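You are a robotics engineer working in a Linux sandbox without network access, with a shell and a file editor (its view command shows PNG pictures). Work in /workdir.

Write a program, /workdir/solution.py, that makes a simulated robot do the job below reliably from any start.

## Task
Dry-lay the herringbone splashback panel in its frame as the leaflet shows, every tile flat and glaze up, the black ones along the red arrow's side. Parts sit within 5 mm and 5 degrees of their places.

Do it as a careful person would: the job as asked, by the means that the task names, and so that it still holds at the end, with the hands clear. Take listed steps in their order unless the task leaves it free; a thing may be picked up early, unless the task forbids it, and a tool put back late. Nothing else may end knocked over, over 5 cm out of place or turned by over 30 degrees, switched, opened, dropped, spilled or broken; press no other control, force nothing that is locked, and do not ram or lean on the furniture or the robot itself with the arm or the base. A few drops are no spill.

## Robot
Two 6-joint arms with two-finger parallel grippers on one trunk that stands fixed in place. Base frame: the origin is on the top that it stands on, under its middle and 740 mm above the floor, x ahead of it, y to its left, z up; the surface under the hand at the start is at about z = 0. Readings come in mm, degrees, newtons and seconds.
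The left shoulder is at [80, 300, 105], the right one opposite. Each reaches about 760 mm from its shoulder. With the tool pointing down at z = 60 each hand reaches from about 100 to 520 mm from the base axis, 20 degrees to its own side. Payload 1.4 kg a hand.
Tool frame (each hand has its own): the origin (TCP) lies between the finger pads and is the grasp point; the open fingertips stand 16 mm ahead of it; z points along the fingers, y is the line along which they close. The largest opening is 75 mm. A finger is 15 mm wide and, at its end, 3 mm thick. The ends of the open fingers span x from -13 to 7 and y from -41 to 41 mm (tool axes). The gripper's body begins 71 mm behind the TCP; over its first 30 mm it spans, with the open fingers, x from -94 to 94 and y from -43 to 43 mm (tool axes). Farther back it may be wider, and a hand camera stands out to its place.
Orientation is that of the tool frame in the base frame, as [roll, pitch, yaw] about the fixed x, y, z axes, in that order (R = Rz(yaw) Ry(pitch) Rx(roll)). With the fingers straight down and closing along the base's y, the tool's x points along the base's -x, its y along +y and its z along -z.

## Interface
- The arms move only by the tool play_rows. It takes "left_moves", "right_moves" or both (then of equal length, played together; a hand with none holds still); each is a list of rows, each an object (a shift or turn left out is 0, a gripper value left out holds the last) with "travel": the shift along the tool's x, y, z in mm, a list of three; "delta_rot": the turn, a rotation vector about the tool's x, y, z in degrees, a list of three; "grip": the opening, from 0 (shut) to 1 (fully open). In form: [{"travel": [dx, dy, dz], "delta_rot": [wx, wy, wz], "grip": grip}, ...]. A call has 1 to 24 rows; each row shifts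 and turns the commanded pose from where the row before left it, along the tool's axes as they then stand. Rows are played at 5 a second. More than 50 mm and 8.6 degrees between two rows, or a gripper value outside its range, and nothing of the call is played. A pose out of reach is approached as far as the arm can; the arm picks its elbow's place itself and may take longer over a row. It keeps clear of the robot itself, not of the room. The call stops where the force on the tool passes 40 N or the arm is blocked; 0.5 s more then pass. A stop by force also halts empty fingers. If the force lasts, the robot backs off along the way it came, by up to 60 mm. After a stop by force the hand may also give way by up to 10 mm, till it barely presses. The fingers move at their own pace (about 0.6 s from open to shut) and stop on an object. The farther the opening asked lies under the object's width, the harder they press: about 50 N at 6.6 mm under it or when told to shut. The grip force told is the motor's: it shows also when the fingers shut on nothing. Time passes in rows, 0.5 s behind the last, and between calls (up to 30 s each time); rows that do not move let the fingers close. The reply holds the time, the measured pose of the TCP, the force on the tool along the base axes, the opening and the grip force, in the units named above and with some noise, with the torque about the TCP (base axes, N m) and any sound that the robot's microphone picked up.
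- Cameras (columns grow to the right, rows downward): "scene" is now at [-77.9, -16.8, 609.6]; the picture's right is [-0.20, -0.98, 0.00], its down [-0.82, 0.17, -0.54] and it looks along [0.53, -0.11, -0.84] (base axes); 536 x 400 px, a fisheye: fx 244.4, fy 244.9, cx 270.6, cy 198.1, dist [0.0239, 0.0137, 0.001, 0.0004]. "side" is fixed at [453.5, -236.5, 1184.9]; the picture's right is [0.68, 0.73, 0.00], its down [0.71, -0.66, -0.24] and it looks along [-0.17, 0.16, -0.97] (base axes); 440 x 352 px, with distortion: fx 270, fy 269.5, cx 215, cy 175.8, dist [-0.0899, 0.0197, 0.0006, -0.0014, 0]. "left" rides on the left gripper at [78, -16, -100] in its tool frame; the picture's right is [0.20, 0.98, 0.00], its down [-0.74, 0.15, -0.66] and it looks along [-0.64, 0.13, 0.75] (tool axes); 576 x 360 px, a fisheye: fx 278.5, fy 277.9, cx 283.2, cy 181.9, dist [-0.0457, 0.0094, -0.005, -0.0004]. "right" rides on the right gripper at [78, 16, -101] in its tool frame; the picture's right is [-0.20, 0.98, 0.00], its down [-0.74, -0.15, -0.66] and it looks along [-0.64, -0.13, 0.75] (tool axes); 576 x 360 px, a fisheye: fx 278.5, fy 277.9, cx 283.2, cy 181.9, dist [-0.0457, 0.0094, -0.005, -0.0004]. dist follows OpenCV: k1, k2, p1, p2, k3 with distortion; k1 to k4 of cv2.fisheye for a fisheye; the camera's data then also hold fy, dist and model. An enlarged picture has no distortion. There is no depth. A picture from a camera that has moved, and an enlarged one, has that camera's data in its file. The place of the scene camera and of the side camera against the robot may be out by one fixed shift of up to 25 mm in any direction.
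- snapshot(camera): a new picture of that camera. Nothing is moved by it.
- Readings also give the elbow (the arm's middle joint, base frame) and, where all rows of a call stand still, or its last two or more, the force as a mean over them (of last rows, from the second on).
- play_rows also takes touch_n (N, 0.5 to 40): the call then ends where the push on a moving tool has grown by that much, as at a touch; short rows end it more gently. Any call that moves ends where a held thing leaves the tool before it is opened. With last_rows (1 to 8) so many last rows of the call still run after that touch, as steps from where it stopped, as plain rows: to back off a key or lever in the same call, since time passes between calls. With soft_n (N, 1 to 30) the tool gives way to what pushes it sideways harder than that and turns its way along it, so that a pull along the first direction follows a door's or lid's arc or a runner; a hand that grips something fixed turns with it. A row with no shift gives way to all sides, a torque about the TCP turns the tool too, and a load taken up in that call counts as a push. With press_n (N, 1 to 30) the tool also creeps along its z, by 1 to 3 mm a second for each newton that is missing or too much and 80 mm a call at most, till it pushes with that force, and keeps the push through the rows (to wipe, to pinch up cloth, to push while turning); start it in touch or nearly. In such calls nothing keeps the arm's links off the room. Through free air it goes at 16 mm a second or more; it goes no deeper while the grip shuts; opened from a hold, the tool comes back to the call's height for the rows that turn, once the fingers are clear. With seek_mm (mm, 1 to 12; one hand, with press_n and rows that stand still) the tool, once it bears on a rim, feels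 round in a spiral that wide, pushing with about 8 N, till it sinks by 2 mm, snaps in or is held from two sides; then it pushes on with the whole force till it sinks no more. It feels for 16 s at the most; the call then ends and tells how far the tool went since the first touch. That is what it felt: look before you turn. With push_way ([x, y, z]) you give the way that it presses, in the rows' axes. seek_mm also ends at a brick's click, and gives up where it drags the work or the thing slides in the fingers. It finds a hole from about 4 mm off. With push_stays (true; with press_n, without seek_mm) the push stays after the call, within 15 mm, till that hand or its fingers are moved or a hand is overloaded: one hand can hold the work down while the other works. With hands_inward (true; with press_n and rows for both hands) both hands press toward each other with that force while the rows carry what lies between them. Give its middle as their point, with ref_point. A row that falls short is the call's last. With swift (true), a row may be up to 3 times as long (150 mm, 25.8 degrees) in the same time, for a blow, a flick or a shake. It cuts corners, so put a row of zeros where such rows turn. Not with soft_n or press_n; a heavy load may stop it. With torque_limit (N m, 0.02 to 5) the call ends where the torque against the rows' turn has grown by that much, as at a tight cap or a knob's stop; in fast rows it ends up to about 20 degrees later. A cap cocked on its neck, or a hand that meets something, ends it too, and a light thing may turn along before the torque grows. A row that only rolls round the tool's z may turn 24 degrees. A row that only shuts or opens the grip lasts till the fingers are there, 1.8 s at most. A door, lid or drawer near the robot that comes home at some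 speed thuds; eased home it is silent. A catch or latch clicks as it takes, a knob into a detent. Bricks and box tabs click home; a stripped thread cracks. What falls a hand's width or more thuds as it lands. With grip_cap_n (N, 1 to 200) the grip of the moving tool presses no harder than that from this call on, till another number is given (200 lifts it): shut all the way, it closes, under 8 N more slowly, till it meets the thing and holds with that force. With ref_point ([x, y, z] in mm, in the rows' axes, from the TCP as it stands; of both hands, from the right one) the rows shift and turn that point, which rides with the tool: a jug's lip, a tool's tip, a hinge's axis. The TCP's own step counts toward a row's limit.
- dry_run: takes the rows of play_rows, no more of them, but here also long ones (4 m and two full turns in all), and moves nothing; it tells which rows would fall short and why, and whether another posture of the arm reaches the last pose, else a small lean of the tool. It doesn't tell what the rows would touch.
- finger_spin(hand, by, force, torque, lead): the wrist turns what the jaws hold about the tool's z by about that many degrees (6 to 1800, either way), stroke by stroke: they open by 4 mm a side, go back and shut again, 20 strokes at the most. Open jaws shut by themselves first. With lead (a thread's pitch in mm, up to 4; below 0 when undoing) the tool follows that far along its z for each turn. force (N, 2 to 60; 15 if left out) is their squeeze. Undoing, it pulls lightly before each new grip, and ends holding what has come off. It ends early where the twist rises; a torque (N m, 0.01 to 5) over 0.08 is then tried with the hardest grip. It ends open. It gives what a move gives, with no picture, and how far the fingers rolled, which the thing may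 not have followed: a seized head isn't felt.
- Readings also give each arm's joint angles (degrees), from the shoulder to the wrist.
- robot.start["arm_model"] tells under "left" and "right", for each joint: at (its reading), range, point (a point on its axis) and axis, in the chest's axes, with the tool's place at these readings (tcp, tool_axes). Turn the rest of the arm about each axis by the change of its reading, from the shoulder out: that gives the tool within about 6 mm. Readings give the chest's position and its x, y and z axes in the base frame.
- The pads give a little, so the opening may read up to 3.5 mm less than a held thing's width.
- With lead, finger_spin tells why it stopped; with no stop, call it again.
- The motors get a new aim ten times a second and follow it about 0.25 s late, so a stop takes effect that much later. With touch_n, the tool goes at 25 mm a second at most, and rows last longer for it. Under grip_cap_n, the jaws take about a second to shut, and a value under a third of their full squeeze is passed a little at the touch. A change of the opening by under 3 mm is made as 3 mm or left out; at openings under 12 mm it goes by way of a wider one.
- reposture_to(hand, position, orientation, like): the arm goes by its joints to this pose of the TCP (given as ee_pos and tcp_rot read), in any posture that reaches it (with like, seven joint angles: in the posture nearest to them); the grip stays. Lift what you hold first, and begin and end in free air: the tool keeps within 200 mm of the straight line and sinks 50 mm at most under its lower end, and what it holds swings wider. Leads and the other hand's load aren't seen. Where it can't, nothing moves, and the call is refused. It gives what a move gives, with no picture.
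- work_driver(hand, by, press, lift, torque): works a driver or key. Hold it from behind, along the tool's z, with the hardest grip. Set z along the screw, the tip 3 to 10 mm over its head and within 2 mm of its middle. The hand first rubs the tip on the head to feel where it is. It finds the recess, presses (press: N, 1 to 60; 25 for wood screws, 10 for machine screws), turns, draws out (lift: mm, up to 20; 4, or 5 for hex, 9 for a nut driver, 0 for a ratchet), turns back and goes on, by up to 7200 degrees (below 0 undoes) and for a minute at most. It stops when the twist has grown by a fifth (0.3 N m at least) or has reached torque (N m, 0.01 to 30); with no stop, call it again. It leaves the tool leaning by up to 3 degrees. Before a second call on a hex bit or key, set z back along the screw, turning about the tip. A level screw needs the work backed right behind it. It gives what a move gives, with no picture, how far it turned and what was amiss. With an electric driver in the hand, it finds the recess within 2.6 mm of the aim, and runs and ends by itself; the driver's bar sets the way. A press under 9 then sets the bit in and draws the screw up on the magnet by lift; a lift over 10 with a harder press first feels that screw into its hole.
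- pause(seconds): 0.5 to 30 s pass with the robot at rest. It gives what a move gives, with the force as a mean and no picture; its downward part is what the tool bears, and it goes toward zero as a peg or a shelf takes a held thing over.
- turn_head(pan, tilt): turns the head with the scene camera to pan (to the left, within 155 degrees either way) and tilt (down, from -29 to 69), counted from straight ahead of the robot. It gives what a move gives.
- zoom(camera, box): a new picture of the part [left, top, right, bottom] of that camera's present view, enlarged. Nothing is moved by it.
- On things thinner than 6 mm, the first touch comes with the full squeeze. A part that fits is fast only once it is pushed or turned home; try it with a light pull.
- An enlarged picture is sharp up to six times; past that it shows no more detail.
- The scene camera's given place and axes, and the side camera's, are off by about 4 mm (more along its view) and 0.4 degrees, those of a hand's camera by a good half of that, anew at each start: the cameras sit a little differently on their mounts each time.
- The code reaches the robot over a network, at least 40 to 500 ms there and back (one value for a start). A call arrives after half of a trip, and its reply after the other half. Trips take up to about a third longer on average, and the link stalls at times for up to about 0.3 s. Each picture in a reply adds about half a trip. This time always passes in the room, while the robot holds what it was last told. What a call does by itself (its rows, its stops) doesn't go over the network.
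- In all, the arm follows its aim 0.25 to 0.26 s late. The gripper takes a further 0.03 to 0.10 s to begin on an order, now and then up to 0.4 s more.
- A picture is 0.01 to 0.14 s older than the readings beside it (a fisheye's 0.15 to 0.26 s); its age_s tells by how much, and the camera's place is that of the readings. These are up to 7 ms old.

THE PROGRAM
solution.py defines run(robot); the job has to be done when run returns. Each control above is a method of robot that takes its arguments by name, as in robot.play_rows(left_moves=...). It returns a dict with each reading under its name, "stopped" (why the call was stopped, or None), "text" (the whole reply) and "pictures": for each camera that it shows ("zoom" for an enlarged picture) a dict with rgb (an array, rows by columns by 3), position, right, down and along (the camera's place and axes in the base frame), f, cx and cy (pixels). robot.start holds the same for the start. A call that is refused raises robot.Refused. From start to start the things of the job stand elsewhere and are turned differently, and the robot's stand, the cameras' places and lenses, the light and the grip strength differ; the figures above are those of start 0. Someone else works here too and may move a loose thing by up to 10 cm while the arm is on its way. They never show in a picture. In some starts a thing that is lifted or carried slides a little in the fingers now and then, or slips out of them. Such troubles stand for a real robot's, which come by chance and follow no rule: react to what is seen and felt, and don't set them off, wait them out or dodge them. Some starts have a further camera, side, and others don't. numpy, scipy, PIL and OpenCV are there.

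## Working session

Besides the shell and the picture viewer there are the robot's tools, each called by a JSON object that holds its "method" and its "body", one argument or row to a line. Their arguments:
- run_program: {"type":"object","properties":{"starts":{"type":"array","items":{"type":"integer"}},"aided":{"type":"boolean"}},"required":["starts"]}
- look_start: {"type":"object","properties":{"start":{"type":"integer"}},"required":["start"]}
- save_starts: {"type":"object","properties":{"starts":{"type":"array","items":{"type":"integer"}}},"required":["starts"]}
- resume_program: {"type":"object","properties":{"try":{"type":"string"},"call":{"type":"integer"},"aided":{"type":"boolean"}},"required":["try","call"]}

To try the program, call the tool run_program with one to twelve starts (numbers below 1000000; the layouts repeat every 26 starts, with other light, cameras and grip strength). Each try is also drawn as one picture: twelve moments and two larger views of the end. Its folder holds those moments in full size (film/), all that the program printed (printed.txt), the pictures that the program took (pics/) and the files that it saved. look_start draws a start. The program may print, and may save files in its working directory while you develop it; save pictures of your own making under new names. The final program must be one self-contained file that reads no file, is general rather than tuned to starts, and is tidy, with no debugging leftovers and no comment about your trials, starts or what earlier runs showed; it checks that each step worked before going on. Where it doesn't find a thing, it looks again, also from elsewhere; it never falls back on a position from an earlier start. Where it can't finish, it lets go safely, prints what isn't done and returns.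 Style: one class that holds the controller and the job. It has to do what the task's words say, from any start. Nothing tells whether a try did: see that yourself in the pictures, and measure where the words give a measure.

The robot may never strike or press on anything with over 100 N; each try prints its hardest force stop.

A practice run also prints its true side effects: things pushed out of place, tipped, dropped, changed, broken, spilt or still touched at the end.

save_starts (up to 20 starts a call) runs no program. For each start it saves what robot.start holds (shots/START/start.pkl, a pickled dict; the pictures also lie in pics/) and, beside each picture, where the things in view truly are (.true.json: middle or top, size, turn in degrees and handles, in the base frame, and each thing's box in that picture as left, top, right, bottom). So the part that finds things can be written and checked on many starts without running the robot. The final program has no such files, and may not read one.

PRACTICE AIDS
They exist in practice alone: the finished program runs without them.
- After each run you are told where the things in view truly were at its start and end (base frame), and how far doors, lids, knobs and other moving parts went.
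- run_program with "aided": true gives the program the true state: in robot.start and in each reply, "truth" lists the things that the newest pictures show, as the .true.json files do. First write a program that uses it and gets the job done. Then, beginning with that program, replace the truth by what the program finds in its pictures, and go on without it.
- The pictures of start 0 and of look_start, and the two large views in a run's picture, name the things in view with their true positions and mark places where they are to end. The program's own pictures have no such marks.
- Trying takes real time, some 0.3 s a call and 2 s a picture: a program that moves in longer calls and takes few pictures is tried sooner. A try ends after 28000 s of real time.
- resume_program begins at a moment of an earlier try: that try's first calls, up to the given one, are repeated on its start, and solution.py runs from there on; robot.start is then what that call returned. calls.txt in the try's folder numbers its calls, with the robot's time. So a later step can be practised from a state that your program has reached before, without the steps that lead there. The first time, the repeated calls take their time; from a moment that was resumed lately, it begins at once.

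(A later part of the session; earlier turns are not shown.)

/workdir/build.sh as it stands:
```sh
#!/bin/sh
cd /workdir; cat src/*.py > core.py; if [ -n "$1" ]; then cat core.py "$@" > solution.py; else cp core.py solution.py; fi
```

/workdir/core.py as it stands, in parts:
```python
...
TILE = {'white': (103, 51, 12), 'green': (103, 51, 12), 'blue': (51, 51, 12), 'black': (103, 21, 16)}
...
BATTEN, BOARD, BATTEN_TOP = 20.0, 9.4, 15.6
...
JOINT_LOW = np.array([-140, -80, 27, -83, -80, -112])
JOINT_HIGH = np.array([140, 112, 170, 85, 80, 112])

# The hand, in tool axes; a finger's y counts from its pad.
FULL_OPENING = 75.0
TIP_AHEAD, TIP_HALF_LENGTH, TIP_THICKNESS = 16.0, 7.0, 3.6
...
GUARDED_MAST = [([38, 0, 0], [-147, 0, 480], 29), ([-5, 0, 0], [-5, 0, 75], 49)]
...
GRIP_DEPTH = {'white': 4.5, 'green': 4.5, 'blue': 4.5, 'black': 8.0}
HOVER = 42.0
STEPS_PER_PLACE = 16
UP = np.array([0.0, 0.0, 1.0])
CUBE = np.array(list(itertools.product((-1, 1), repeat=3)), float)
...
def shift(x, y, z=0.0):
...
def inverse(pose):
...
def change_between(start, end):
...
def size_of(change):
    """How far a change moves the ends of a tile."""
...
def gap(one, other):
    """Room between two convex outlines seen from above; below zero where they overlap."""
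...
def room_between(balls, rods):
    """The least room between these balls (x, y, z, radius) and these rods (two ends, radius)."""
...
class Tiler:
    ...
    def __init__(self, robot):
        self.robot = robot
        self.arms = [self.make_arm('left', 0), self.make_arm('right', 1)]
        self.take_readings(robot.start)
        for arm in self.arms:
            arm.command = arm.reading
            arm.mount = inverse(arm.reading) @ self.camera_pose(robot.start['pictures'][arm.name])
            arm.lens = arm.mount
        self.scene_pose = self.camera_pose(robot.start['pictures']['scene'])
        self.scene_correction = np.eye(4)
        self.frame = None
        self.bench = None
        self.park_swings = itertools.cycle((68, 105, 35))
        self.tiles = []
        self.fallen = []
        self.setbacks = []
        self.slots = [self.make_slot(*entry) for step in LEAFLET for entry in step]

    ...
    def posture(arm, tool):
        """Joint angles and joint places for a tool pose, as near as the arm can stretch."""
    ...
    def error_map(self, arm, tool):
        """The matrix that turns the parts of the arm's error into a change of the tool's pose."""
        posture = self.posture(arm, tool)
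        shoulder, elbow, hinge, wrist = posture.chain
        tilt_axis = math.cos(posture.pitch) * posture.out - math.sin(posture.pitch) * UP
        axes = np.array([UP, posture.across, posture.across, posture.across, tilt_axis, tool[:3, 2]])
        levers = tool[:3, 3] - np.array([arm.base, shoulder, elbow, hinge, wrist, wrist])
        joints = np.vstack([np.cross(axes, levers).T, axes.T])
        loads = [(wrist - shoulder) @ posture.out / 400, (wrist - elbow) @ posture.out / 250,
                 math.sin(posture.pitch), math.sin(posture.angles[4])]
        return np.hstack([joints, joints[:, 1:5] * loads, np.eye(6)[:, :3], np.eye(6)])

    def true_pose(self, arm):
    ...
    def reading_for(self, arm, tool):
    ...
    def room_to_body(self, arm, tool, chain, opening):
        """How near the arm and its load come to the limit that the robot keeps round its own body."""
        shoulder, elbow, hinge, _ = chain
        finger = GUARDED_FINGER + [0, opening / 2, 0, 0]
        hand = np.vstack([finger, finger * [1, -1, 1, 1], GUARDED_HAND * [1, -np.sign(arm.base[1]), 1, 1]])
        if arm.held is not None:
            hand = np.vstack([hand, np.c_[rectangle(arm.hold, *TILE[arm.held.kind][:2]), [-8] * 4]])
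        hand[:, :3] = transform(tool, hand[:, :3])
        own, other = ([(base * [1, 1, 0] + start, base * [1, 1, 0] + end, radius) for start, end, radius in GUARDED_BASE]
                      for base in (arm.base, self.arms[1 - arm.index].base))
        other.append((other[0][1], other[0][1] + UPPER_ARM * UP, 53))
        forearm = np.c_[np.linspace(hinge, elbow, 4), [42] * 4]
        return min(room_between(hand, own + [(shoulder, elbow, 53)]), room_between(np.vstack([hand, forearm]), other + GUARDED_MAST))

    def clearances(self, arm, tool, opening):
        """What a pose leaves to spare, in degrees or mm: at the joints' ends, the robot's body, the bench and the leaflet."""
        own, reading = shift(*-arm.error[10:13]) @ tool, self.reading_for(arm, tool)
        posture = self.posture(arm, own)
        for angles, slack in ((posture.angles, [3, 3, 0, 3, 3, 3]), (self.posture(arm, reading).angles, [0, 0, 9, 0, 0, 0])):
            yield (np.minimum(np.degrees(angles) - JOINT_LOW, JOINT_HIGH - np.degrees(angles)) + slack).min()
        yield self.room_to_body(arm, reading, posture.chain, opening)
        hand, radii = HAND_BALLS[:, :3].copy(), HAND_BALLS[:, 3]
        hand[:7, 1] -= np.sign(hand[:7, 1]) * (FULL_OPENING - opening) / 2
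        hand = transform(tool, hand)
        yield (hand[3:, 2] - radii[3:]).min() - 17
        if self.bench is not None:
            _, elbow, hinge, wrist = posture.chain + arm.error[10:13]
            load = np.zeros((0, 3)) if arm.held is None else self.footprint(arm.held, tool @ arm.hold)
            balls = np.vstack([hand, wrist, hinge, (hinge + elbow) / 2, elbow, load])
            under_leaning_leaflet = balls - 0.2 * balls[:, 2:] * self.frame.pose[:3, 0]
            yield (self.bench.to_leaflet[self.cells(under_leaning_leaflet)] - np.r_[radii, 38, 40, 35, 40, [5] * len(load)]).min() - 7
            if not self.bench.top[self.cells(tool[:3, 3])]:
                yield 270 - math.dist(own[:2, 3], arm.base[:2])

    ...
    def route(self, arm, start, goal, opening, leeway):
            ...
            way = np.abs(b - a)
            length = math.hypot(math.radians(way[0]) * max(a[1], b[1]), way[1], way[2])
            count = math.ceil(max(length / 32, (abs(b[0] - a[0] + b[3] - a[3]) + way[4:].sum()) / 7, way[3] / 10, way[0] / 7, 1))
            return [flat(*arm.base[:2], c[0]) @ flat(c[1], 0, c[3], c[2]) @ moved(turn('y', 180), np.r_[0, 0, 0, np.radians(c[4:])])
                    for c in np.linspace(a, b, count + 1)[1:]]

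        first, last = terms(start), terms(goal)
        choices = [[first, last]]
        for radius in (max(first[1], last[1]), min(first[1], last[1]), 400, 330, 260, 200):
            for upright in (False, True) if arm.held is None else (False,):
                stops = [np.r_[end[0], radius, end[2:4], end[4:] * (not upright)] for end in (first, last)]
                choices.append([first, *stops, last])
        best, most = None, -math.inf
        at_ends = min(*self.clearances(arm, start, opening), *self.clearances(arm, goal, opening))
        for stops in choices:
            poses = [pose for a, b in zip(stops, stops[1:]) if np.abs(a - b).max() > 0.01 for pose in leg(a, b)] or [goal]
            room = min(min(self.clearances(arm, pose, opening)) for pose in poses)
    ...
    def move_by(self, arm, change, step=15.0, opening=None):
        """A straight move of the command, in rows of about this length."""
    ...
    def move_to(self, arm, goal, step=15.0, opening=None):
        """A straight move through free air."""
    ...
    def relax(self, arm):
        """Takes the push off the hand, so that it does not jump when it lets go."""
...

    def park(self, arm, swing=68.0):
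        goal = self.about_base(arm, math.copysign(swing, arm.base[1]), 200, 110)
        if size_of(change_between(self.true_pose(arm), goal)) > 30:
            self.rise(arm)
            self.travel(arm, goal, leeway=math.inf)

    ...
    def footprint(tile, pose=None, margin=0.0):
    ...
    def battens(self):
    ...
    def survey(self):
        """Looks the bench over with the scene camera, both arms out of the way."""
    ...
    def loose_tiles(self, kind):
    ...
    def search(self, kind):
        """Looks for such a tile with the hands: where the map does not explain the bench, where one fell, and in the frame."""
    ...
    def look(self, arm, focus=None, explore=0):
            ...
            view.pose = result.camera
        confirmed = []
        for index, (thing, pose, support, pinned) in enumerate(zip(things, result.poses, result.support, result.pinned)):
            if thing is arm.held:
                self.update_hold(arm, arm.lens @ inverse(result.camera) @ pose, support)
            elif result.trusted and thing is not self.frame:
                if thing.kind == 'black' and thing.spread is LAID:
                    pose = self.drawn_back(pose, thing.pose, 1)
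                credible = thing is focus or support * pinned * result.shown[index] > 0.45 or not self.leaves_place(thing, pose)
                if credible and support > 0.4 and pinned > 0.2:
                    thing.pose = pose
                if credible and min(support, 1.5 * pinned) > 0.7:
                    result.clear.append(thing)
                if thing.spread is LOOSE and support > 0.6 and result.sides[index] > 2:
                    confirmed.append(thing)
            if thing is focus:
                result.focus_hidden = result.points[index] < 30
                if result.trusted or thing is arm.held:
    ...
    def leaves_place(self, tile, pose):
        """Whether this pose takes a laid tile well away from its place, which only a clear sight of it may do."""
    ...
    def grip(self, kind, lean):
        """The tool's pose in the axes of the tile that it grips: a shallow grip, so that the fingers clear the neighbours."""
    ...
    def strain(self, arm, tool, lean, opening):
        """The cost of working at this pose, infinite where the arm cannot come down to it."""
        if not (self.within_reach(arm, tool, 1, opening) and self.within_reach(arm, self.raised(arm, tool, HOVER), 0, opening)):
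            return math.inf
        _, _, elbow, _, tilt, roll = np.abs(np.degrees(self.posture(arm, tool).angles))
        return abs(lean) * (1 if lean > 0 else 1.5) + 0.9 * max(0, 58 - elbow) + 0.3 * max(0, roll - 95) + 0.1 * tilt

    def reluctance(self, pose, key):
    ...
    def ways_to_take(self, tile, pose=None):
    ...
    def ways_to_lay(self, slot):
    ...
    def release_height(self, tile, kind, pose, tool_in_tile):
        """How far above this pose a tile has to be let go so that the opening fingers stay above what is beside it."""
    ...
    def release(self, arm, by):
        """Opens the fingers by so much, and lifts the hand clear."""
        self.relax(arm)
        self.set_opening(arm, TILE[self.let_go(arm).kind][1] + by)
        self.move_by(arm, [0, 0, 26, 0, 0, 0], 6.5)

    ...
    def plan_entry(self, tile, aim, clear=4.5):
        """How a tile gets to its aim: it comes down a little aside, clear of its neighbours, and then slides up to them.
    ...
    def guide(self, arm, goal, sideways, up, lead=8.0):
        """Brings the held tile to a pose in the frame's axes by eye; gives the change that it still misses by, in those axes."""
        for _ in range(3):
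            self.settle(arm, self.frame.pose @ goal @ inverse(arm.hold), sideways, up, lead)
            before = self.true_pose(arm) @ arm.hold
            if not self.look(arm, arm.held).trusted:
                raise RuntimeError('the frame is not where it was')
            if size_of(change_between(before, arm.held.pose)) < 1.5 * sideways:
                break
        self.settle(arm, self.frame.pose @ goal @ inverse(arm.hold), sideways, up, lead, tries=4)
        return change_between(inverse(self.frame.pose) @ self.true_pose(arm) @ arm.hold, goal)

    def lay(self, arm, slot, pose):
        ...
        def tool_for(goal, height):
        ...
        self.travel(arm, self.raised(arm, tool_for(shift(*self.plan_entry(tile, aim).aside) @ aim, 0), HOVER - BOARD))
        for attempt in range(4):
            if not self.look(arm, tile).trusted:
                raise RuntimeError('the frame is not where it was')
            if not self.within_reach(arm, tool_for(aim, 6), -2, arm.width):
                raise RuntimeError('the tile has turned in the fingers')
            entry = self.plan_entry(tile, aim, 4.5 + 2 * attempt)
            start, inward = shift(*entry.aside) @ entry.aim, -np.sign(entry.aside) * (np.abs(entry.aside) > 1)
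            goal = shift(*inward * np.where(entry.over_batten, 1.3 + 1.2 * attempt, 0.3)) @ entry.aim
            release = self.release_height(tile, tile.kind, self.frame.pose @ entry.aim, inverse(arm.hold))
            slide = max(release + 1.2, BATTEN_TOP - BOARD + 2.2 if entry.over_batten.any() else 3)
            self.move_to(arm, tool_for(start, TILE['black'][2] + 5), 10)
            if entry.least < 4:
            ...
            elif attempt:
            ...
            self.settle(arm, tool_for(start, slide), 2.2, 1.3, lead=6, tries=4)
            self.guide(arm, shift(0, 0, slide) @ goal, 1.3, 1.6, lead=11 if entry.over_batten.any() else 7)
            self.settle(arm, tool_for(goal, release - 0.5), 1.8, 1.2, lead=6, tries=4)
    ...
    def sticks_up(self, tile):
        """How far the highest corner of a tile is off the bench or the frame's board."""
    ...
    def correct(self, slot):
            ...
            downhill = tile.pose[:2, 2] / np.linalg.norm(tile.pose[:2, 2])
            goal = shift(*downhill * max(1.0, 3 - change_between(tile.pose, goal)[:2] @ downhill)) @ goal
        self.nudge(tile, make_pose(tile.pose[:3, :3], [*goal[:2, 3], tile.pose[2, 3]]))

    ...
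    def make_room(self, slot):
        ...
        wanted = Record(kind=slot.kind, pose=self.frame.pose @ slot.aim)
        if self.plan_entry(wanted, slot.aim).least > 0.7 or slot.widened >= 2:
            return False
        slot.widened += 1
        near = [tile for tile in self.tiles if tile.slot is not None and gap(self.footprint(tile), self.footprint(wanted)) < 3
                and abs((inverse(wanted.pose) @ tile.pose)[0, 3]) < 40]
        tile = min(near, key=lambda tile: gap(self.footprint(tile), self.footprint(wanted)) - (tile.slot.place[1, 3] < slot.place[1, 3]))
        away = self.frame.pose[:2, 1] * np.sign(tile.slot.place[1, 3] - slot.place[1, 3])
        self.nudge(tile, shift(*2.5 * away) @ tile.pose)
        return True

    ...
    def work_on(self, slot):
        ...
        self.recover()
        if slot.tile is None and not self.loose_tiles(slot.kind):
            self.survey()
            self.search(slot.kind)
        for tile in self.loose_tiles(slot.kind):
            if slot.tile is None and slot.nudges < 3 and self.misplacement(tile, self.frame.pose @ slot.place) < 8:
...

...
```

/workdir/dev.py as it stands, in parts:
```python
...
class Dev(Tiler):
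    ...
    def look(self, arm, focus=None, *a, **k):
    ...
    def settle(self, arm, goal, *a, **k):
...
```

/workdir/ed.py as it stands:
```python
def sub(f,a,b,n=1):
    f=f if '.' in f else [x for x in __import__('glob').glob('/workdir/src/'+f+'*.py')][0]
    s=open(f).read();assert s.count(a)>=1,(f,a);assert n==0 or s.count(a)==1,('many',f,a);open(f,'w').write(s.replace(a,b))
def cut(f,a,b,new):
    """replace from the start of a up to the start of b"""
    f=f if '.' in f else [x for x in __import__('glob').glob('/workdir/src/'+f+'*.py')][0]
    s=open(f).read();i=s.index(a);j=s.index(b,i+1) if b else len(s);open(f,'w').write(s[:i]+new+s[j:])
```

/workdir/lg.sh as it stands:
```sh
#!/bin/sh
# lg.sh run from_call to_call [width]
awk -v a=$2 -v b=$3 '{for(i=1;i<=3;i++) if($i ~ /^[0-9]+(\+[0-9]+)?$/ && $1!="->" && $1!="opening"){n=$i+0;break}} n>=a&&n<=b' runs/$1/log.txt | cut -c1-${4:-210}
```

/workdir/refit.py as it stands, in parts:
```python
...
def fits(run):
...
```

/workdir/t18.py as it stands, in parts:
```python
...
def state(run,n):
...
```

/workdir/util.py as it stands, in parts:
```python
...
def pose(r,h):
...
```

```bash
cd /workdir && f() { sed -e 's/ sd\[[^]]*\]//' -e 's/ moved\[[^]]*\]//' | cut -c1-165; }; ./lg.sh 035_start69 24 40 300 | f | grep -e look -e '^lay' -e '^pick' -e TROUB -e '^put' -e drag; echo;  ./lg.sh 035_start69 150 290 300 | f | grep -e look -e '^lay' -e '^pick' -e TROUB -e '^put' -e drag -e 'ok=0' | head -40; echo; ./lg.sh 035_start54 584 600 300 | f | grep -e look -e TROUB;  ./lg.sh 035_start56 244 260 300 | f | grep -e look -e TROUB
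```

```text
  look 24 l tr=1 d[-0.1 -0.1 0.2|0.0 0.0 0.1] n=126/130 foc=0.96 (495.9,247.2,-0.0|-76.6) est-true [10.9  1.2 -0. ] 1.4
  look 27 l tr=1 d[0.5 -0.0 0.0|0.0 -0.0 0.0] n=125/128 foc=0.97 (494.3,246.9,13.1|-77.6 t0.7) est-true [10.4  0.9  0.1] 0.4
lay 29 left black tile (column 1, row 1) (433.4,353.6,9.4|-89.4)
  look 31 l tr=1 d[-0.2 -2.8 -1.0|-0.7 -0.0 -0.1] n=168/191 foc=1.00 (429.1,347.9,34.4|-88.7 t0.7) est-true [ 9.2 -1.   1.4] 1.3
  look 37 l tr=0 d[0.6 -1.4 -0.4|-0.3 -0.1 -0.1] n=60/124 foc=0.50 (432.9,353.7,11.4|-89.4) est-true [8.9 0.7 0.4] 0.6
TROUBLE 37 black tile (column 1, row 1) the frame is not where it was
put_down 39 left (492.0,344.0,0.0|-90.0)

  look 154 l tr=0 d[0.0 0.0 0.0|0.0 0.0 0.0] n=0/0
  look 156 l tr=0 d[0.0 0.0 0.0|0.0 0.0 0.0] n=0/0
  look 158 l tr=0 d[0.0 0.0 0.0|0.0 0.0 0.0] n=0/0
pick 158 left black(382.5,631.7,0.0|175.2) (382.5,631.7,0.0|-4.8) 0
  look 160 l tr=1 d[0.4 -1.2 -4.9|-1.5 0.2 0.1] n=129/197 foc=0.00 (382.5,631.7,0.0|-4.8)
TROUBLE 160 black tile (column 5, row 1) the black tile is not where it was
  look 164 l tr=1 d[0.6 0.9 -0.6|-0.4 0.1 -0.2] n=175/176
pick 164 left black(424.0,692.3,-0.0|-2.1) (424.0,692.3,-0.0|-2.1) 20
  look 166 l tr=1 d[-2.1 -1.4 -3.5|-0.6 1.1 -0.1] n=109/115 foc=1.00 (427.4,694.1,0.0|-2.4) est-true [9.4 3.1 0. ] -0.4
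  look 175 l tr=1 d[1.3 0.9 3.2|0.2 -0.7 0.1] n=99/100 foc=0.98 (425.6,692.0,-0.0|-2.1) est-true [ 7.6  1.  -0. ] -0.1
  look 182 l tr=1 d[-0.8 -0.6 -1.6|-0.2 0.3 0.1] n=101/101 foc=1.00 (426.5,692.5,0.0|-2.1) est-true [8.5 1.5 0. ] -0.1
  look 185 l tr=1 d[-0.2 -0.6 -0.0|-0.1 0.1 0.1] n=91/91 foc=1.00 (425.7,691.5,18.5|-2.0) est-true [7.7 1.5 0.5] -0.0
lay 187 left black tile (column 5, row 1) (435.4,146.9,9.4|-89.4)
  look 189 l tr=1 d[-0.3 1.1 0.7|0.2 -0.2 0.0] n=192/197 foc=0.83 (425.5,145.0,52.1|-89.8 t1.2) est-true [11.6 -2.2 -1.9] 0.2
  look 195 l tr=1 d[-0.7 -0.6 0.8|-0.0 0.0 -0.2] n=146/148 foc=1.00 (434.8,146.3,17.7|-89.6 t0.3) est-true [10.8 -1.7 -1.3] 0.4
  settle 198+4 ok=0 miss[-0.9 1.0 -4.3|0.1 0.1 -0.0] lead[-0.5  6.  -6. ]
  look 205 l tr=1 d[-0.0 0.0 -0.0|0.2 -0.1 0.1] n=172/172 foc=0.75 (432.9,148.3,34.6|-89.2 t1.6) est-true [11.1 -1.8 -1.4] 0.8
  look 208 l tr=1 d[0.6 1.1 -0.1|0.0 -0.1 0.1] n=161/161 foc=1.00 (429.8,142.3,30.1|-89.4 t0.3) est-true [10.8 -1.7 -0.9] 0.6
  settle 210+6 ok=0 miss[-0.5 1.2 -0.2|0.3 -0.0 0.1] lead[-0.   7.1 -4.6]
  look 217 l tr=1 d[-0.9 -1.3 0.9|-0.1 0.1 -0.2] n=152/154 foc=0.75 (435.4,146.8,19.0|-89.8 t0.3) est-true [11.5 -1.2 -1. ] 0.2
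  settle 217+4 ok=0 miss[0.2 1.7 -0.6|0.3 -0.0 0.1] lead[ 0.2 11.  -3.5]
  settle 221+4 ok=0 miss[-0.2 2.8 -5.3|-0.5 -0.1 -0.3] lead[-0.5  5.4 -5.9]
  look 228 l tr=1 d[0.4 1.2 -0.0|0.2 -0.2 0.2] n=174/174 foc=0.75 (433.1,147.9,35.9|-89.1 t2.0) est-true [11.2 -1.4 -1.1] 0.9
  look 232 l tr=1 d[0.1 0.0 0.1|0.0 0.0 -0.0] n=168/168 foc=1.00 (427.8,139.1,30.4|-89.4) est-true [10.8 -1.9 -1.6] 0.6
  settle 237+6 ok=0 miss[-0.9 1.9 0.3|0.3 -0.0 0.2] lead[ 2.3 11.  -5.6]
  look 244 l tr=1 d[-1.3 -1.6 0.7|-0.2 0.1 -0.1] n=152/153 foc=1.00 (435.3,146.9,18.2|-89.8 t0.5) est-true [11.4 -1.  -0.8] 1.2
  settle 244+6 ok=0 miss[-0.4 3.4 0.2|-0.0 0.1 -0.0] lead[ 0.8 11.  -5.1]
  look 251 l tr=1 d[0.1 -0.3 0.2|-0.0 -0.0 -0.1] n=158/158 foc=0.75 (436.3,146.9,17.8|-89.5) est-true [11.3 -1.1 -0.2] 0.5
  settle 251+4 ok=0 miss[-0.3 3.7 0.0|-0.0 0.2 -0.0] lead[-0.6 11.  -5.3]
  settle 255+4 ok=0 miss[0.7 5.4 -3.7|-0.6 -0.3 -0.1] lead[ 0.1  5.9 -4.5]
  look 262 l tr=1 d[0.5 1.4 -0.2|0.2 -0.2 0.1] n=171/171 foc=0.50 (434.1,147.9,34.0|-89.1 t1.8) est-true [11.1 -2.3 -1. ] 0.9
  look 266 l tr=1 d[-0.2 0.0 -0.1|0.1 -0.1 0.0] n=173/173 foc=1.00 (424.4,137.9,28.9|-89.3) est-true [11.3 -2.1 -1.1] 0.7
  settle 270+6 ok=0 miss[-0.2 3.4 0.0|0.2 0.2 0.1] lead[ 2.5 11.1 -3. ]
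  look 277 l tr=1 d[-0.7 -1.3 0.9|-0.2 0.0 -0.1] n=149/150 foc=0.75 (435.3,147.0,18.7|-89.7 t0.3) est-true [11.3 -1.  -0.3] 0.3
  settle 277+4 ok=0 miss[-0.3 5.0 -0.2|-0.3 0.0 -0.1] lead[ 1.9 11.  -6.1]
  settle 281+4 ok=0 miss[-0.3 7.1 -6.1|-0.5 0.1 -0.2] lead[-0.7  6.2 -6.6]
TROUBLE 287 black tile (column 5, row 1) the black tile does not go into its place
put_down 289 left (492.0,224.0,0.0|-90.0)

    look 586 r tr=1 d[1.7 -0.8 -0.5|-0.0 -0.1 -0.2] n=657/664 foc=1.00 (257.9,108.6,9.1|-0.4) est-true [ -1.  -13.4   0.1] -0.4 off[1.9 -2.0 -0.3|-0.1 0.2 -0.5]
  look 589 r tr=1 d[0.7 0.6 0.8|0.6 -0.7 0.0] n=70/70 foc=1.00 (221.0,-374.4,-0.0|-60.1) est-true [ -2.  -12.4  -0. ] -0.1
  look 593 r tr=0 d[2.1 0.9 -0.2|0.1 -0.1 0.2] n=2/59 foc=0.00 (221.0,-374.4,-0.0|-60.1)
TROUBLE 594 white tile (column 5, row 3) the white tile is not seen between the fingers
  look 598 r tr=0 d[0.0 0.0 0.0|0.0 0.0 0.0] n=0/70 foc=0.00 (221.0,-374.4,-0.0|-60.1)
TROUBLE 598 white tile (column 5, row 3) the white tile is not where it was
  look 600 r tr=0 d[0.0 0.0 0.0|0.0 0.0 0.0] n=0/0
  look 248 r tr=1 d[1.4 -0.4 -1.0|-0.2 -0.1 0.2] n=312/348 foc=1.00 (323.9,56.4,0.0|0.2) est-true [ 2.9 16.4  0. ] 0.2
  look 252 r tr=1 d[0.6 -0.8 0.2|-0.1 0.1 -0.1] n=176/234 foc=0.00 (323.9,56.4,0.0|0.2) est-true [  1.9 -44.6   0. ] -0.8
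TROUBLE 252 blue tile (column 3, row 2) the blue tile is not seen between the fingers
  look 258 r tr=1 d[-1.2 0.0 -0.8|-0.6 -0.2 -0.2] n=271/317 foc=0.00 (323.9,56.4,0.0|90.2) est-true [  1.9 -44.6   0. ] -0.8
TROUBLE 258 blue tile (column 3, row 2) the blue tile is not where it was
  look 260 r tr=1 d[2.5 -0.7 -0.1|-0.0 0.4 -0.1] n=297/317 foc=1.00 (325.1,117.5,0.0|1.2) est-true [ 3.1 16.5  0. ] 0.2
```

```bash
cd /workdir && awk '($1>=251 && $1<=260) || ($1>=277 && $1<=286)' runs/035_start69/moves.txt | sed -e 's/ q \[[^]]*\]//' | cut -c1-150; python3 - <<'EOF'
from t42 import *
for run,ns in (('035_start69',(195,217,251,277)),('035_start64',(131,164,194,270,285))):
    F=fits(run)
    for n in ns:
        tr=F[n][0][-1];print(run,n,[(m['centre'],m['yaw']) for m in tr if 'black' in m['name']])
print(tr[0])
EOF
grep -c '^lay.*black tile (column 5' runs/03[45]_*/log.txt | tr '\n' ' '
```

```text
252 l 1 [ 3.5 -0.5 -1.2] [ 0.1 -0.  -0.1] pos [426.6, 141.4, 43.1] [176.7, 21.6, 89.2] F [2.2, -3.7, 0.9] w 20.6
253 l 1 [-3.1 -0.5  1.2] [ 0.1 -0.  -0.1] pos [426.5, 141.0, 43.0] [176.6, 21.6, 89.2] F [2.3, -2.7, 0.5] w 20.6
254 l 1 [-0.4 -0.4  0.2] [ 0.2 -0.  -0.1] pos [426.5, 141.0, 42.9] [176.7, 21.6, 89.2] F [1.6, -2.1, -0.6] w 20.6
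255 l 1 [-0.  -0.4 -0. ] [ 0.1 -0.  -0.1] pos [426.3, 141.0, 42.9] [176.7, 21.6, 89.3] F [2.1, -1.9, -0.1] w 20.6
256 l 3 [ 6.1 -0.5  6.2] [ 0.2 -0.  -0.1] pos [426.6, 141.0, 40.2] [176.4, 21.8, 89.1] F [0.6, -2.8, 1.4] w 20.6
257 l 3 [-9.7 -0.5 -1.4] [ 0.3  0.2 -0.2] pos [425.8, 139.3, 40.1] [177.3, 21.2, 89.7] F [-2.9, 1.3, -2.7] w 20.6
258 l 1 [-1.6  0.1  0.7] [-0.2 -0.4  0.2] pos [425.8, 139.1, 40.2] [177.4, 21.1, 89.9] F [-0.6, 0.0, -0.7] w 20.6
259 l 1 [-0.2  0.1 -0. ] [-0.3 -0.5  0.4] pos [425.2, 139.2, 38.7] [177.2, 21.1, 89.6] F [-4.4, 1.1, -1.2] w 20.6
260 l 1 [-3.2 -0.1  1.2] [0. 0. 0.] pos [424.8, 137.9, 38.6] [177.2, 20.8, 89.6] F [-2.9, 1.4, -1.4] w 20.6
278 l 2 [ 4.7  0.5 -0.7] [ 0.   0.3 -0.3] pos [426.1, 141.7, 44.3] [177.0, 22.0, 89.2] F [-6.8, -1.6, -2.4] w 20.6
279 l 2 [-3.6 -0.2  2.4] [-0.1  0.1 -0.1] pos [426.2, 140.9, 44.4] [177.1, 21.8, 89.7] F [0.4, -1.2, 0.0] w 20.6
280 l 1 [-0.4 -0.2  1.3] [-0.   0.1  0.3] pos [426.1, 140.7, 43.9] [177.0, 21.4, 89.5] F [-1.7, -0.2, -1.7] w 20.6
281 l 1 [ 0.  -0.1  0.8] [-0.  -0.3  0.1] pos [426.3, 140.7, 43.2] [176.9, 21.4, 89.4] F [-0.5, -1.3, 0.3] w 20.6
282 l 3 [ 7.4 -0.6  5.9] [ 0.1 -0.3  0. ] pos [427.6, 141.4, 40.3] [176.5, 22.2, 89.1] F [1.0, -4.8, 3.6] w 20.6
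283 l 3 [-10.5  -1.2  -1.9] [ 0.3  0.3 -0.1] pos [426.6, 138.9, 40.4] [176.9, 21.5, 89.2] F [-6.1, 2.1, -1.6] w 20.6
284 l 1 [-2.4 -0.6  0.7] [-0.  -0.2 -0.1] pos [426.6, 138.6, 40.8] [176.8, 21.3, 89.4] F [-0.8, 0.3, 0.9] w 20.6
285 l 1 [-0.4 -0.6 -0.3] [ 0.1 -0.3  0. ] pos [426.2, 138.4, 41.4] [176.8, 21.2, 89.5] F [1.6, 0.2, 0.4] w 20.6
286 l 1 [-4.  -0.  -0.3] [0. 0. 0.] pos [425.7, 137.3, 41.5] [176.6, 20.7, 89.6] F [0.7, 0.7, 1.5] w 20.6
035_start69 195 [([424.0, 355.0, 17.0], -90.0), ([425.0, 251.0, 17.0], 90.0), ([424.0, 148.0, 27.0], 90.0)]
035_start69 217 [([424.0, 355.0, 17.0], -90.0), ([424.0, 251.0, 17.0], 90.0), ([424.0, 148.0, 28.0], 90.0)]
035_start69 251 [([424.0, 355.0, 17.0], -90.0), ([425.0, 251.0, 17.0], 90.0), ([425.0, 148.0, 26.0], 90.0)]
035_start69 277 [([424.0, 355.0, 17.0], -90.0), ([425.0, 251.0, 17.0], 90.0), ([424.0, 148.0, 27.0], 90.0)]
035_start64 131 [([424.0, -145.0, 17.0], 90.0), ([424.0, -249.0, 18.0], -90.0), ([426.0, -352.0, 30.0], 91.0)]
035_start64 164 [([423.0, -146.0, 17.0], 89.0), ([423.0, -249.0, 18.0], -91.0), ([426.0, -353.0, 29.0], 91.0)]
035_start64 194 [([424.0, -145.0, 17.0], 90.0), ([423.0, -249.0, 17.0], -90.0), ([427.0, -352.0, 26.0], 90.0)]
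035_start64 270 [([423.0, -146.0, 17.0], 89.0), ([422.0, -249.0, 17.0], -91.0), ([424.0, -354.0, 27.0], -90.0)]
035_start64 285 [([423.0, -146.0, 17.0], 89.0), ([422.0, -249.0, 17.0], -91.0), ([425.0, -352.0, 26.0], -91.0)]
{'name': 'black pencil tile', 'centre': [423.0, -146.0, 17.0], 'size': [103.0, 21.0, 16.0], 'yaw': 89.0, 'tilt': 0, 'foot_top_z': [9.0, 25.0]}
runs/034_start15/log.txt:1 runs/034_start17/log.txt:1 runs/034_start19/log.txt:1 runs/034_start21/log.txt:1 runs/034_start24/log.txt:1 runs/034_start27/log.txt:1 runs/034_start29/log.txt:1 runs/034_start34/log.txt:1 runs/034_start36/log.txt:2 runs/034_start42/log.txt:1 runs/034_start50/log.txt:1 runs/034_start6/log.txt:1 runs/035_start52/log.txt:1 runs/035_start53/log.txt:0 runs/035_start54/log.txt:1 runs/035_start56/log.txt:1 runs/035_start57/log.txt:1 runs/035_start59/log.txt:1 runs/035_start61/log.txt:1 runs/035_start63/log.txt:2 runs/035_start64/log.txt:2 runs/035_start65/log.txt:1 runs/035_start66/log.txt:1 runs/035_start69/log.txt:2 
```

```bash
cd /workdir && cat > /tmp/ed2.py <<'EOF'
import sys; sys.path.insert(0,'/workdir')
from ed import *
sub('b', "        return min(room_between(hand, own + [(shoulder, elbow, 53)]), room_between(np.vstack([hand, forearm]), other + GUARDED_MAST))",
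"""        hand_and_forearm = np.vstack([hand, forearm])
        # The mast's shape is only roughly known, so room beside it counts for less.
        to_mast = room_between(hand_and_forearm, GUARDED_MAST)
        return min(room_between(hand, own + [(shoulder, elbow, 53)]), room_between(hand_and_forearm, other), to_mast, to_mast / 3)""")
sub('b', "        yield self.room_to_body(arm, reading, posture.chain, opening)\n",
"""        yield INWARD_SWING + math.degrees(posture.angles[0]) * np.sign(arm.base[1])
        yield self.room_to_body(arm, reading, posture.chain, opening)
""")
sub('a', "JOINT_HIGH = np.array([140, 112, 170, 85, 80, 112])\n", "JOINT_HIGH = np.array([140, 112, 170, 85, 80, 112])\n# Swung farther toward the other arm than this, the hand would get behind the mast.\nINWARD_SWING = 102.0\n")
sub('b', "400, 330, 260, 200):", "400, 330, 260, 200, 160):")
sub('e', """        _, _, elbow, _, tilt, roll = np.abs(np.degrees(self.posture(arm, tool).angles))
        return abs(lean) * (1 if lean > 0 else 1.5) + 0.9 * max(0, 58 - elbow) + 0.3 * max(0, roll - 95) + 0.1 * tilt
""", """        posture = self.posture(arm, tool)
        _, _, elbow, _, tilt, roll = np.abs(np.degrees(posture.angles))
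        cramped = max(0, 8 - self.room_to_body(arm, self.reading_for(arm, tool), posture.chain, opening))
        return abs(lean) * (1 if lean > 0 else 1.5) + 0.9 * max(0, 58 - elbow) + 0.3 * max(0, roll - 95) + 0.1 * tilt + 3 * cramped
""")
sub('f', """        if slot.tile is None and not self.loose_tiles(slot.kind):
            self.survey()
            self.search(slot.kind)
""", """        for _ in PARK_SWINGS:
            if slot.tile is None and not self.loose_tiles(slot.kind):
                self.survey()
        if slot.tile is None:
            self.search(slot.kind)
""")
sub('a', "itertools.cycle((68, 105, 35))", "itertools.cycle(PARK_SWINGS)")
sub('a', "HOVER = 42.0\n", "HOVER = 42.0\nPARK_SWINGS = (68, 105, 35)\n")
sub('b', "def park(self, arm, swing=68.0):", "def park(self, arm, swing=PARK_SWINGS[0]):")
cut('f', "        if self.plan_entry(wanted, slot.aim).least > 0.7", "        tile = min(near,", """        near = [tile for tile in self.tiles if tile.slot is not None and gap(self.footprint(tile), self.footprint(wanted)) < 3
                and abs((inverse(wanted.pose) @ tile.pose)[0, 3]) < 40]
        if not near or self.plan_entry(wanted, slot.aim).least > 0.7 or slot.widened >= 2:
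            return False
        slot.widened += 1
""")
sub('d', "                credible = thing is focus or support * pinned * result.shown[index] > 0.45 or not self.leaves_place(thing, pose)\n",
"""                plain = thing.kind != 'black' and support * pinned * result.shown[index] > 0.45
                credible = thing is focus or plain or not self.leaves_place(thing, pose)
""")
sub('f', "max(1.0, 3 - change_between(tile.pose, goal)[:2] @ downhill)", "max(1.0, 1 + 2 * slot.nudges - change_between(tile.pose, goal)[:2] @ downhill)")
sub('f', """            if not self.look(arm, arm.held).trusted:
                raise RuntimeError('the frame is not where it was')
            if size_of(change_between(before, arm.held.pose)) < 1.5 * sideways:
                break
        self.settle(arm, self.frame.pose @ goal @ inverse(arm.hold), sideways, up, lead, tries=4)
        return change_between(inverse(self.frame.pose) @ self.true_pose(arm) @ arm.hold, goal)
""", """            self.look(arm, arm.held)
            if size_of(change_between(before, arm.held.pose)) < 1.5 * sideways:
                break
        self.settle(arm, self.frame.pose @ goal @ inverse(arm.hold), sideways, up, lead, tries=4)
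""")
sub('f', '"""Brings the held tile to a pose in the frame\'s axes by eye; gives the change that it still misses by, in those axes."""', '"""Brings the held tile to a pose in the frame\'s axes by eye."""')
cut('f', "            goal = shift(*inward * np.where(entry.over_batten", "            self.move_to(arm, tool_for(start, TILE['black'][2] + 5), 10)", """            # From over a batten the tile pushes its row home; carried that high, it has to stay clear of the other battens.
            pushing = entry.over_batten.any()
            goal = shift(*inward * np.where(entry.over_batten, 1.3 + attempt, 0.3 - 1.3 * pushing - 0.8 * attempt)) @ entry.aim
            release = self.release_height(tile, tile.kind, self.frame.pose @ entry.aim, inverse(arm.hold))
            slide = max(release + 1.2, BATTEN_TOP - BOARD + 2.2 if pushing else 2.5 - 0.5 * attempt)
""")
cut('f', "            self.guide(arm, shift(0, 0, slide) @ goal,", "                break\n            self.relax(arm)\n            self.move_by(arm, [0, 0, 24", """            self.guide(arm, shift(0, 0, slide) @ goal, 1.3, 1.6, lead=11 if pushing else 7)
            self.settle(arm, tool_for(goal, release - 0.5), 1.8, 1.2, lead=(11 if pushing else 6) + attempt, tries=4)
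            tile.pose = self.true_pose(arm) @ arm.hold
            miss = change_between(inverse(self.frame.pose) @ tile.pose, entry.aim)[:2]
            down = self.sticks_up(tile) - release < 3.3 + attempt / 2 * (tile.kind != 'black')
            if down and (np.where(inward, miss * inward, np.abs(miss)) < 2 + pushing + attempt).all():
""")
EOF
python3 /tmp/ed2.py && ./build.sh dev.py && python3 -c "import core" && cat simplan.py | head -70
```

```text
from core import *
import pickle,time,sys
from reach import truth
np.set_printoptions(precision=0,suppress=True,linewidth=200)
class R: pass
for s in map(int,sys.argv[1:]):
    D=pickle.load(open(f'runs/013_start{s}/data.pkl','rb'));r=R();r.start=D['start'];t=Tiler(r)
    rd,vs=D['sets'][0]
    for v in vs: v.rgb=t.balanced(v.rgb.astype('f4'));t.cover(v, np.vstack([MAST[0] + 30 * CUBE, MAST[1] + 8 * CUBE]))
    t.scene_view=lambda p,h: Record(**vars(min(vs,key=lambda v:np.abs(t.pixels(v,p)-268).max())))
    t.find_frame(vs);plan=t.from_above(vs,MAP_LOW,MAP_HIGH,12);t.map_bench(plan);t.map_tiles(vs,plan)
    tr=truth(s);E=[];extra=[]
    for x in t.tiles:
        m=min(tr,key=lambda k:math.dist(k['centre'][:2],x.pose[:2,3]));e=x.pose[:2,3]-m['centre'][:2]
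        if np.linalg.norm(e)<30: E.append(e)
        elif x.kind=='green': extra.append(x)
    e=np.median(E,0)
    for a in t.arms: a.error[10:12]=e
    t.tiles=extra+[Record(kind=[k for k in TILE if k in m['name']][0],pose=flat(*(m['centre'][:2]+e),m['yaw']),spread=LOOSE,slot=None,failures=0) for m in tr]
    t.bench.bare|=~t.bench.seen
    out=[];t0=time.time()
    for slot in t.slots:
        for k in range(6):
            p=t.plan(slot)
            if p is None: out.append('NONE');break
            cv2.fillConvexPoly(t.bench.bare.view(np.uint8), np.int32(t.cells(t.footprint(p.tile, margin=10))[::-1]).T, 1)
            if p.action=='drag': out.append(f"\n   DRAG {p.tile.kind}{p.tile.pose[:2,3]}->{p.goal[:2,3]} c{p.cost:.0f} lean{180-tilt_of(p.press):.0f}")
            else:
                G=t.grip(slot.kind,p.lean);p.arm.held=p.tile;p.arm.hold=inverse(G)
                try: n=len(t.route(p.arm,t.raised(p.arm,p.start@G,HOVER),t.raised(p.arm,p.goal@G,HOVER)))
                except RuntimeError: n='NOWAY'
                p.arm.held=None
                out.append(f"{'RELAY' if p.action=='relay' else ''}{p.arm.name[0]}{p.lean}/{p.cost:.0f}/{n}"+(str(p.goal[:2,3]) if p.action=='relay' else ''))
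            p.tile.pose=p.goal
            if p.action=='lay': p.tile.slot=slot;break
    print(s,round(time.time()-t0),' '.join(out))
```

```bash
cd /workdir && cat > t50.py <<'EOF'
from t18 import *
def one(run):
    fs=sorted(glob.glob(f'runs/{run}/S*.pkl'));t=state(run,int(fs[1][-8:-4]));t.setbacks=[];out=[]
    for x in t.tiles:
        if x.slot is None and np.linalg.norm(x.pose[:2,3])<230:
            w=t.ways_to_take(x);k=min(w,key=lambda k:w[k][0],default=None)
            if k is None: out.append(f'{x.kind[:3]}{x.pose[:2,3].round()} NONE');continue
            a=t.arms[k[0]];tool=w[k][1]@t.grip(x.kind,k[1]);p=t.posture(a,tool)
            if w[k][0]>3: out.append(f'{x.kind[:3]}{x.pose[:2,3].round()} c{w[k][0]:.0f} {k} sw{np.degrees(p.angles[0]):.0f} r{t.room_to_body(a,t.reading_for(a,tool),p.chain,63):.0f}')
    worst=max(min([c for c,_ in t.ways_to_lay(s).values()]+[999]) for s in t.slots)
    return run[4:],round(worst),*out
if __name__=='__main__':
    runs={int(r.split('start')[1])%26:r.split('/')[1] for r in sorted(glob.glob('runs/03[0-5]_*')) if len(glob.glob(r+'/S*.pkl'))>3 and glob.glob(r+'/S000*.pkl')}
    with Pool(2) as p:
        for o in p.map(one,[runs[k] for k in sorted(runs)],1): print(*o)
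EOF
time python3 t50.py
```

```text
start52 29
start53 18
start54 11
start29 0
start56 5 gre[  13. -133.] c19 (1, 0) sw99 r2
start57 18
start6 0
start59 0
start34 18
start61 18 whi[183.  23.] c12 (0, 0) sw-59 r21
start36 18
start63 18
start64 18 gre[ 49. 141.] c16 (1, 0) sw90 r5
start65 0
start66 29 gre[ 73. 146.] c7 (0, 0) sw-69 r6
start15 0
start42 18 whi[  7. 162.] c46 (0, 30) sw-93 r4
start69 22
start19 0
start21 0
start50 18
start25 18 gre[101. 159.] c52 (0, -20) sw-41 r1
real	0m10.800s
user	0m20.065s
sys	0m0.220s
```

```bash
cd /workdir && sed -i 's/^INWARD_SWING = 102.0/INWARD_SWING = 105.0/' src/a_head.py && ./build.sh dev.py && python3 -c "import solution"
```

```text
(no output)
```

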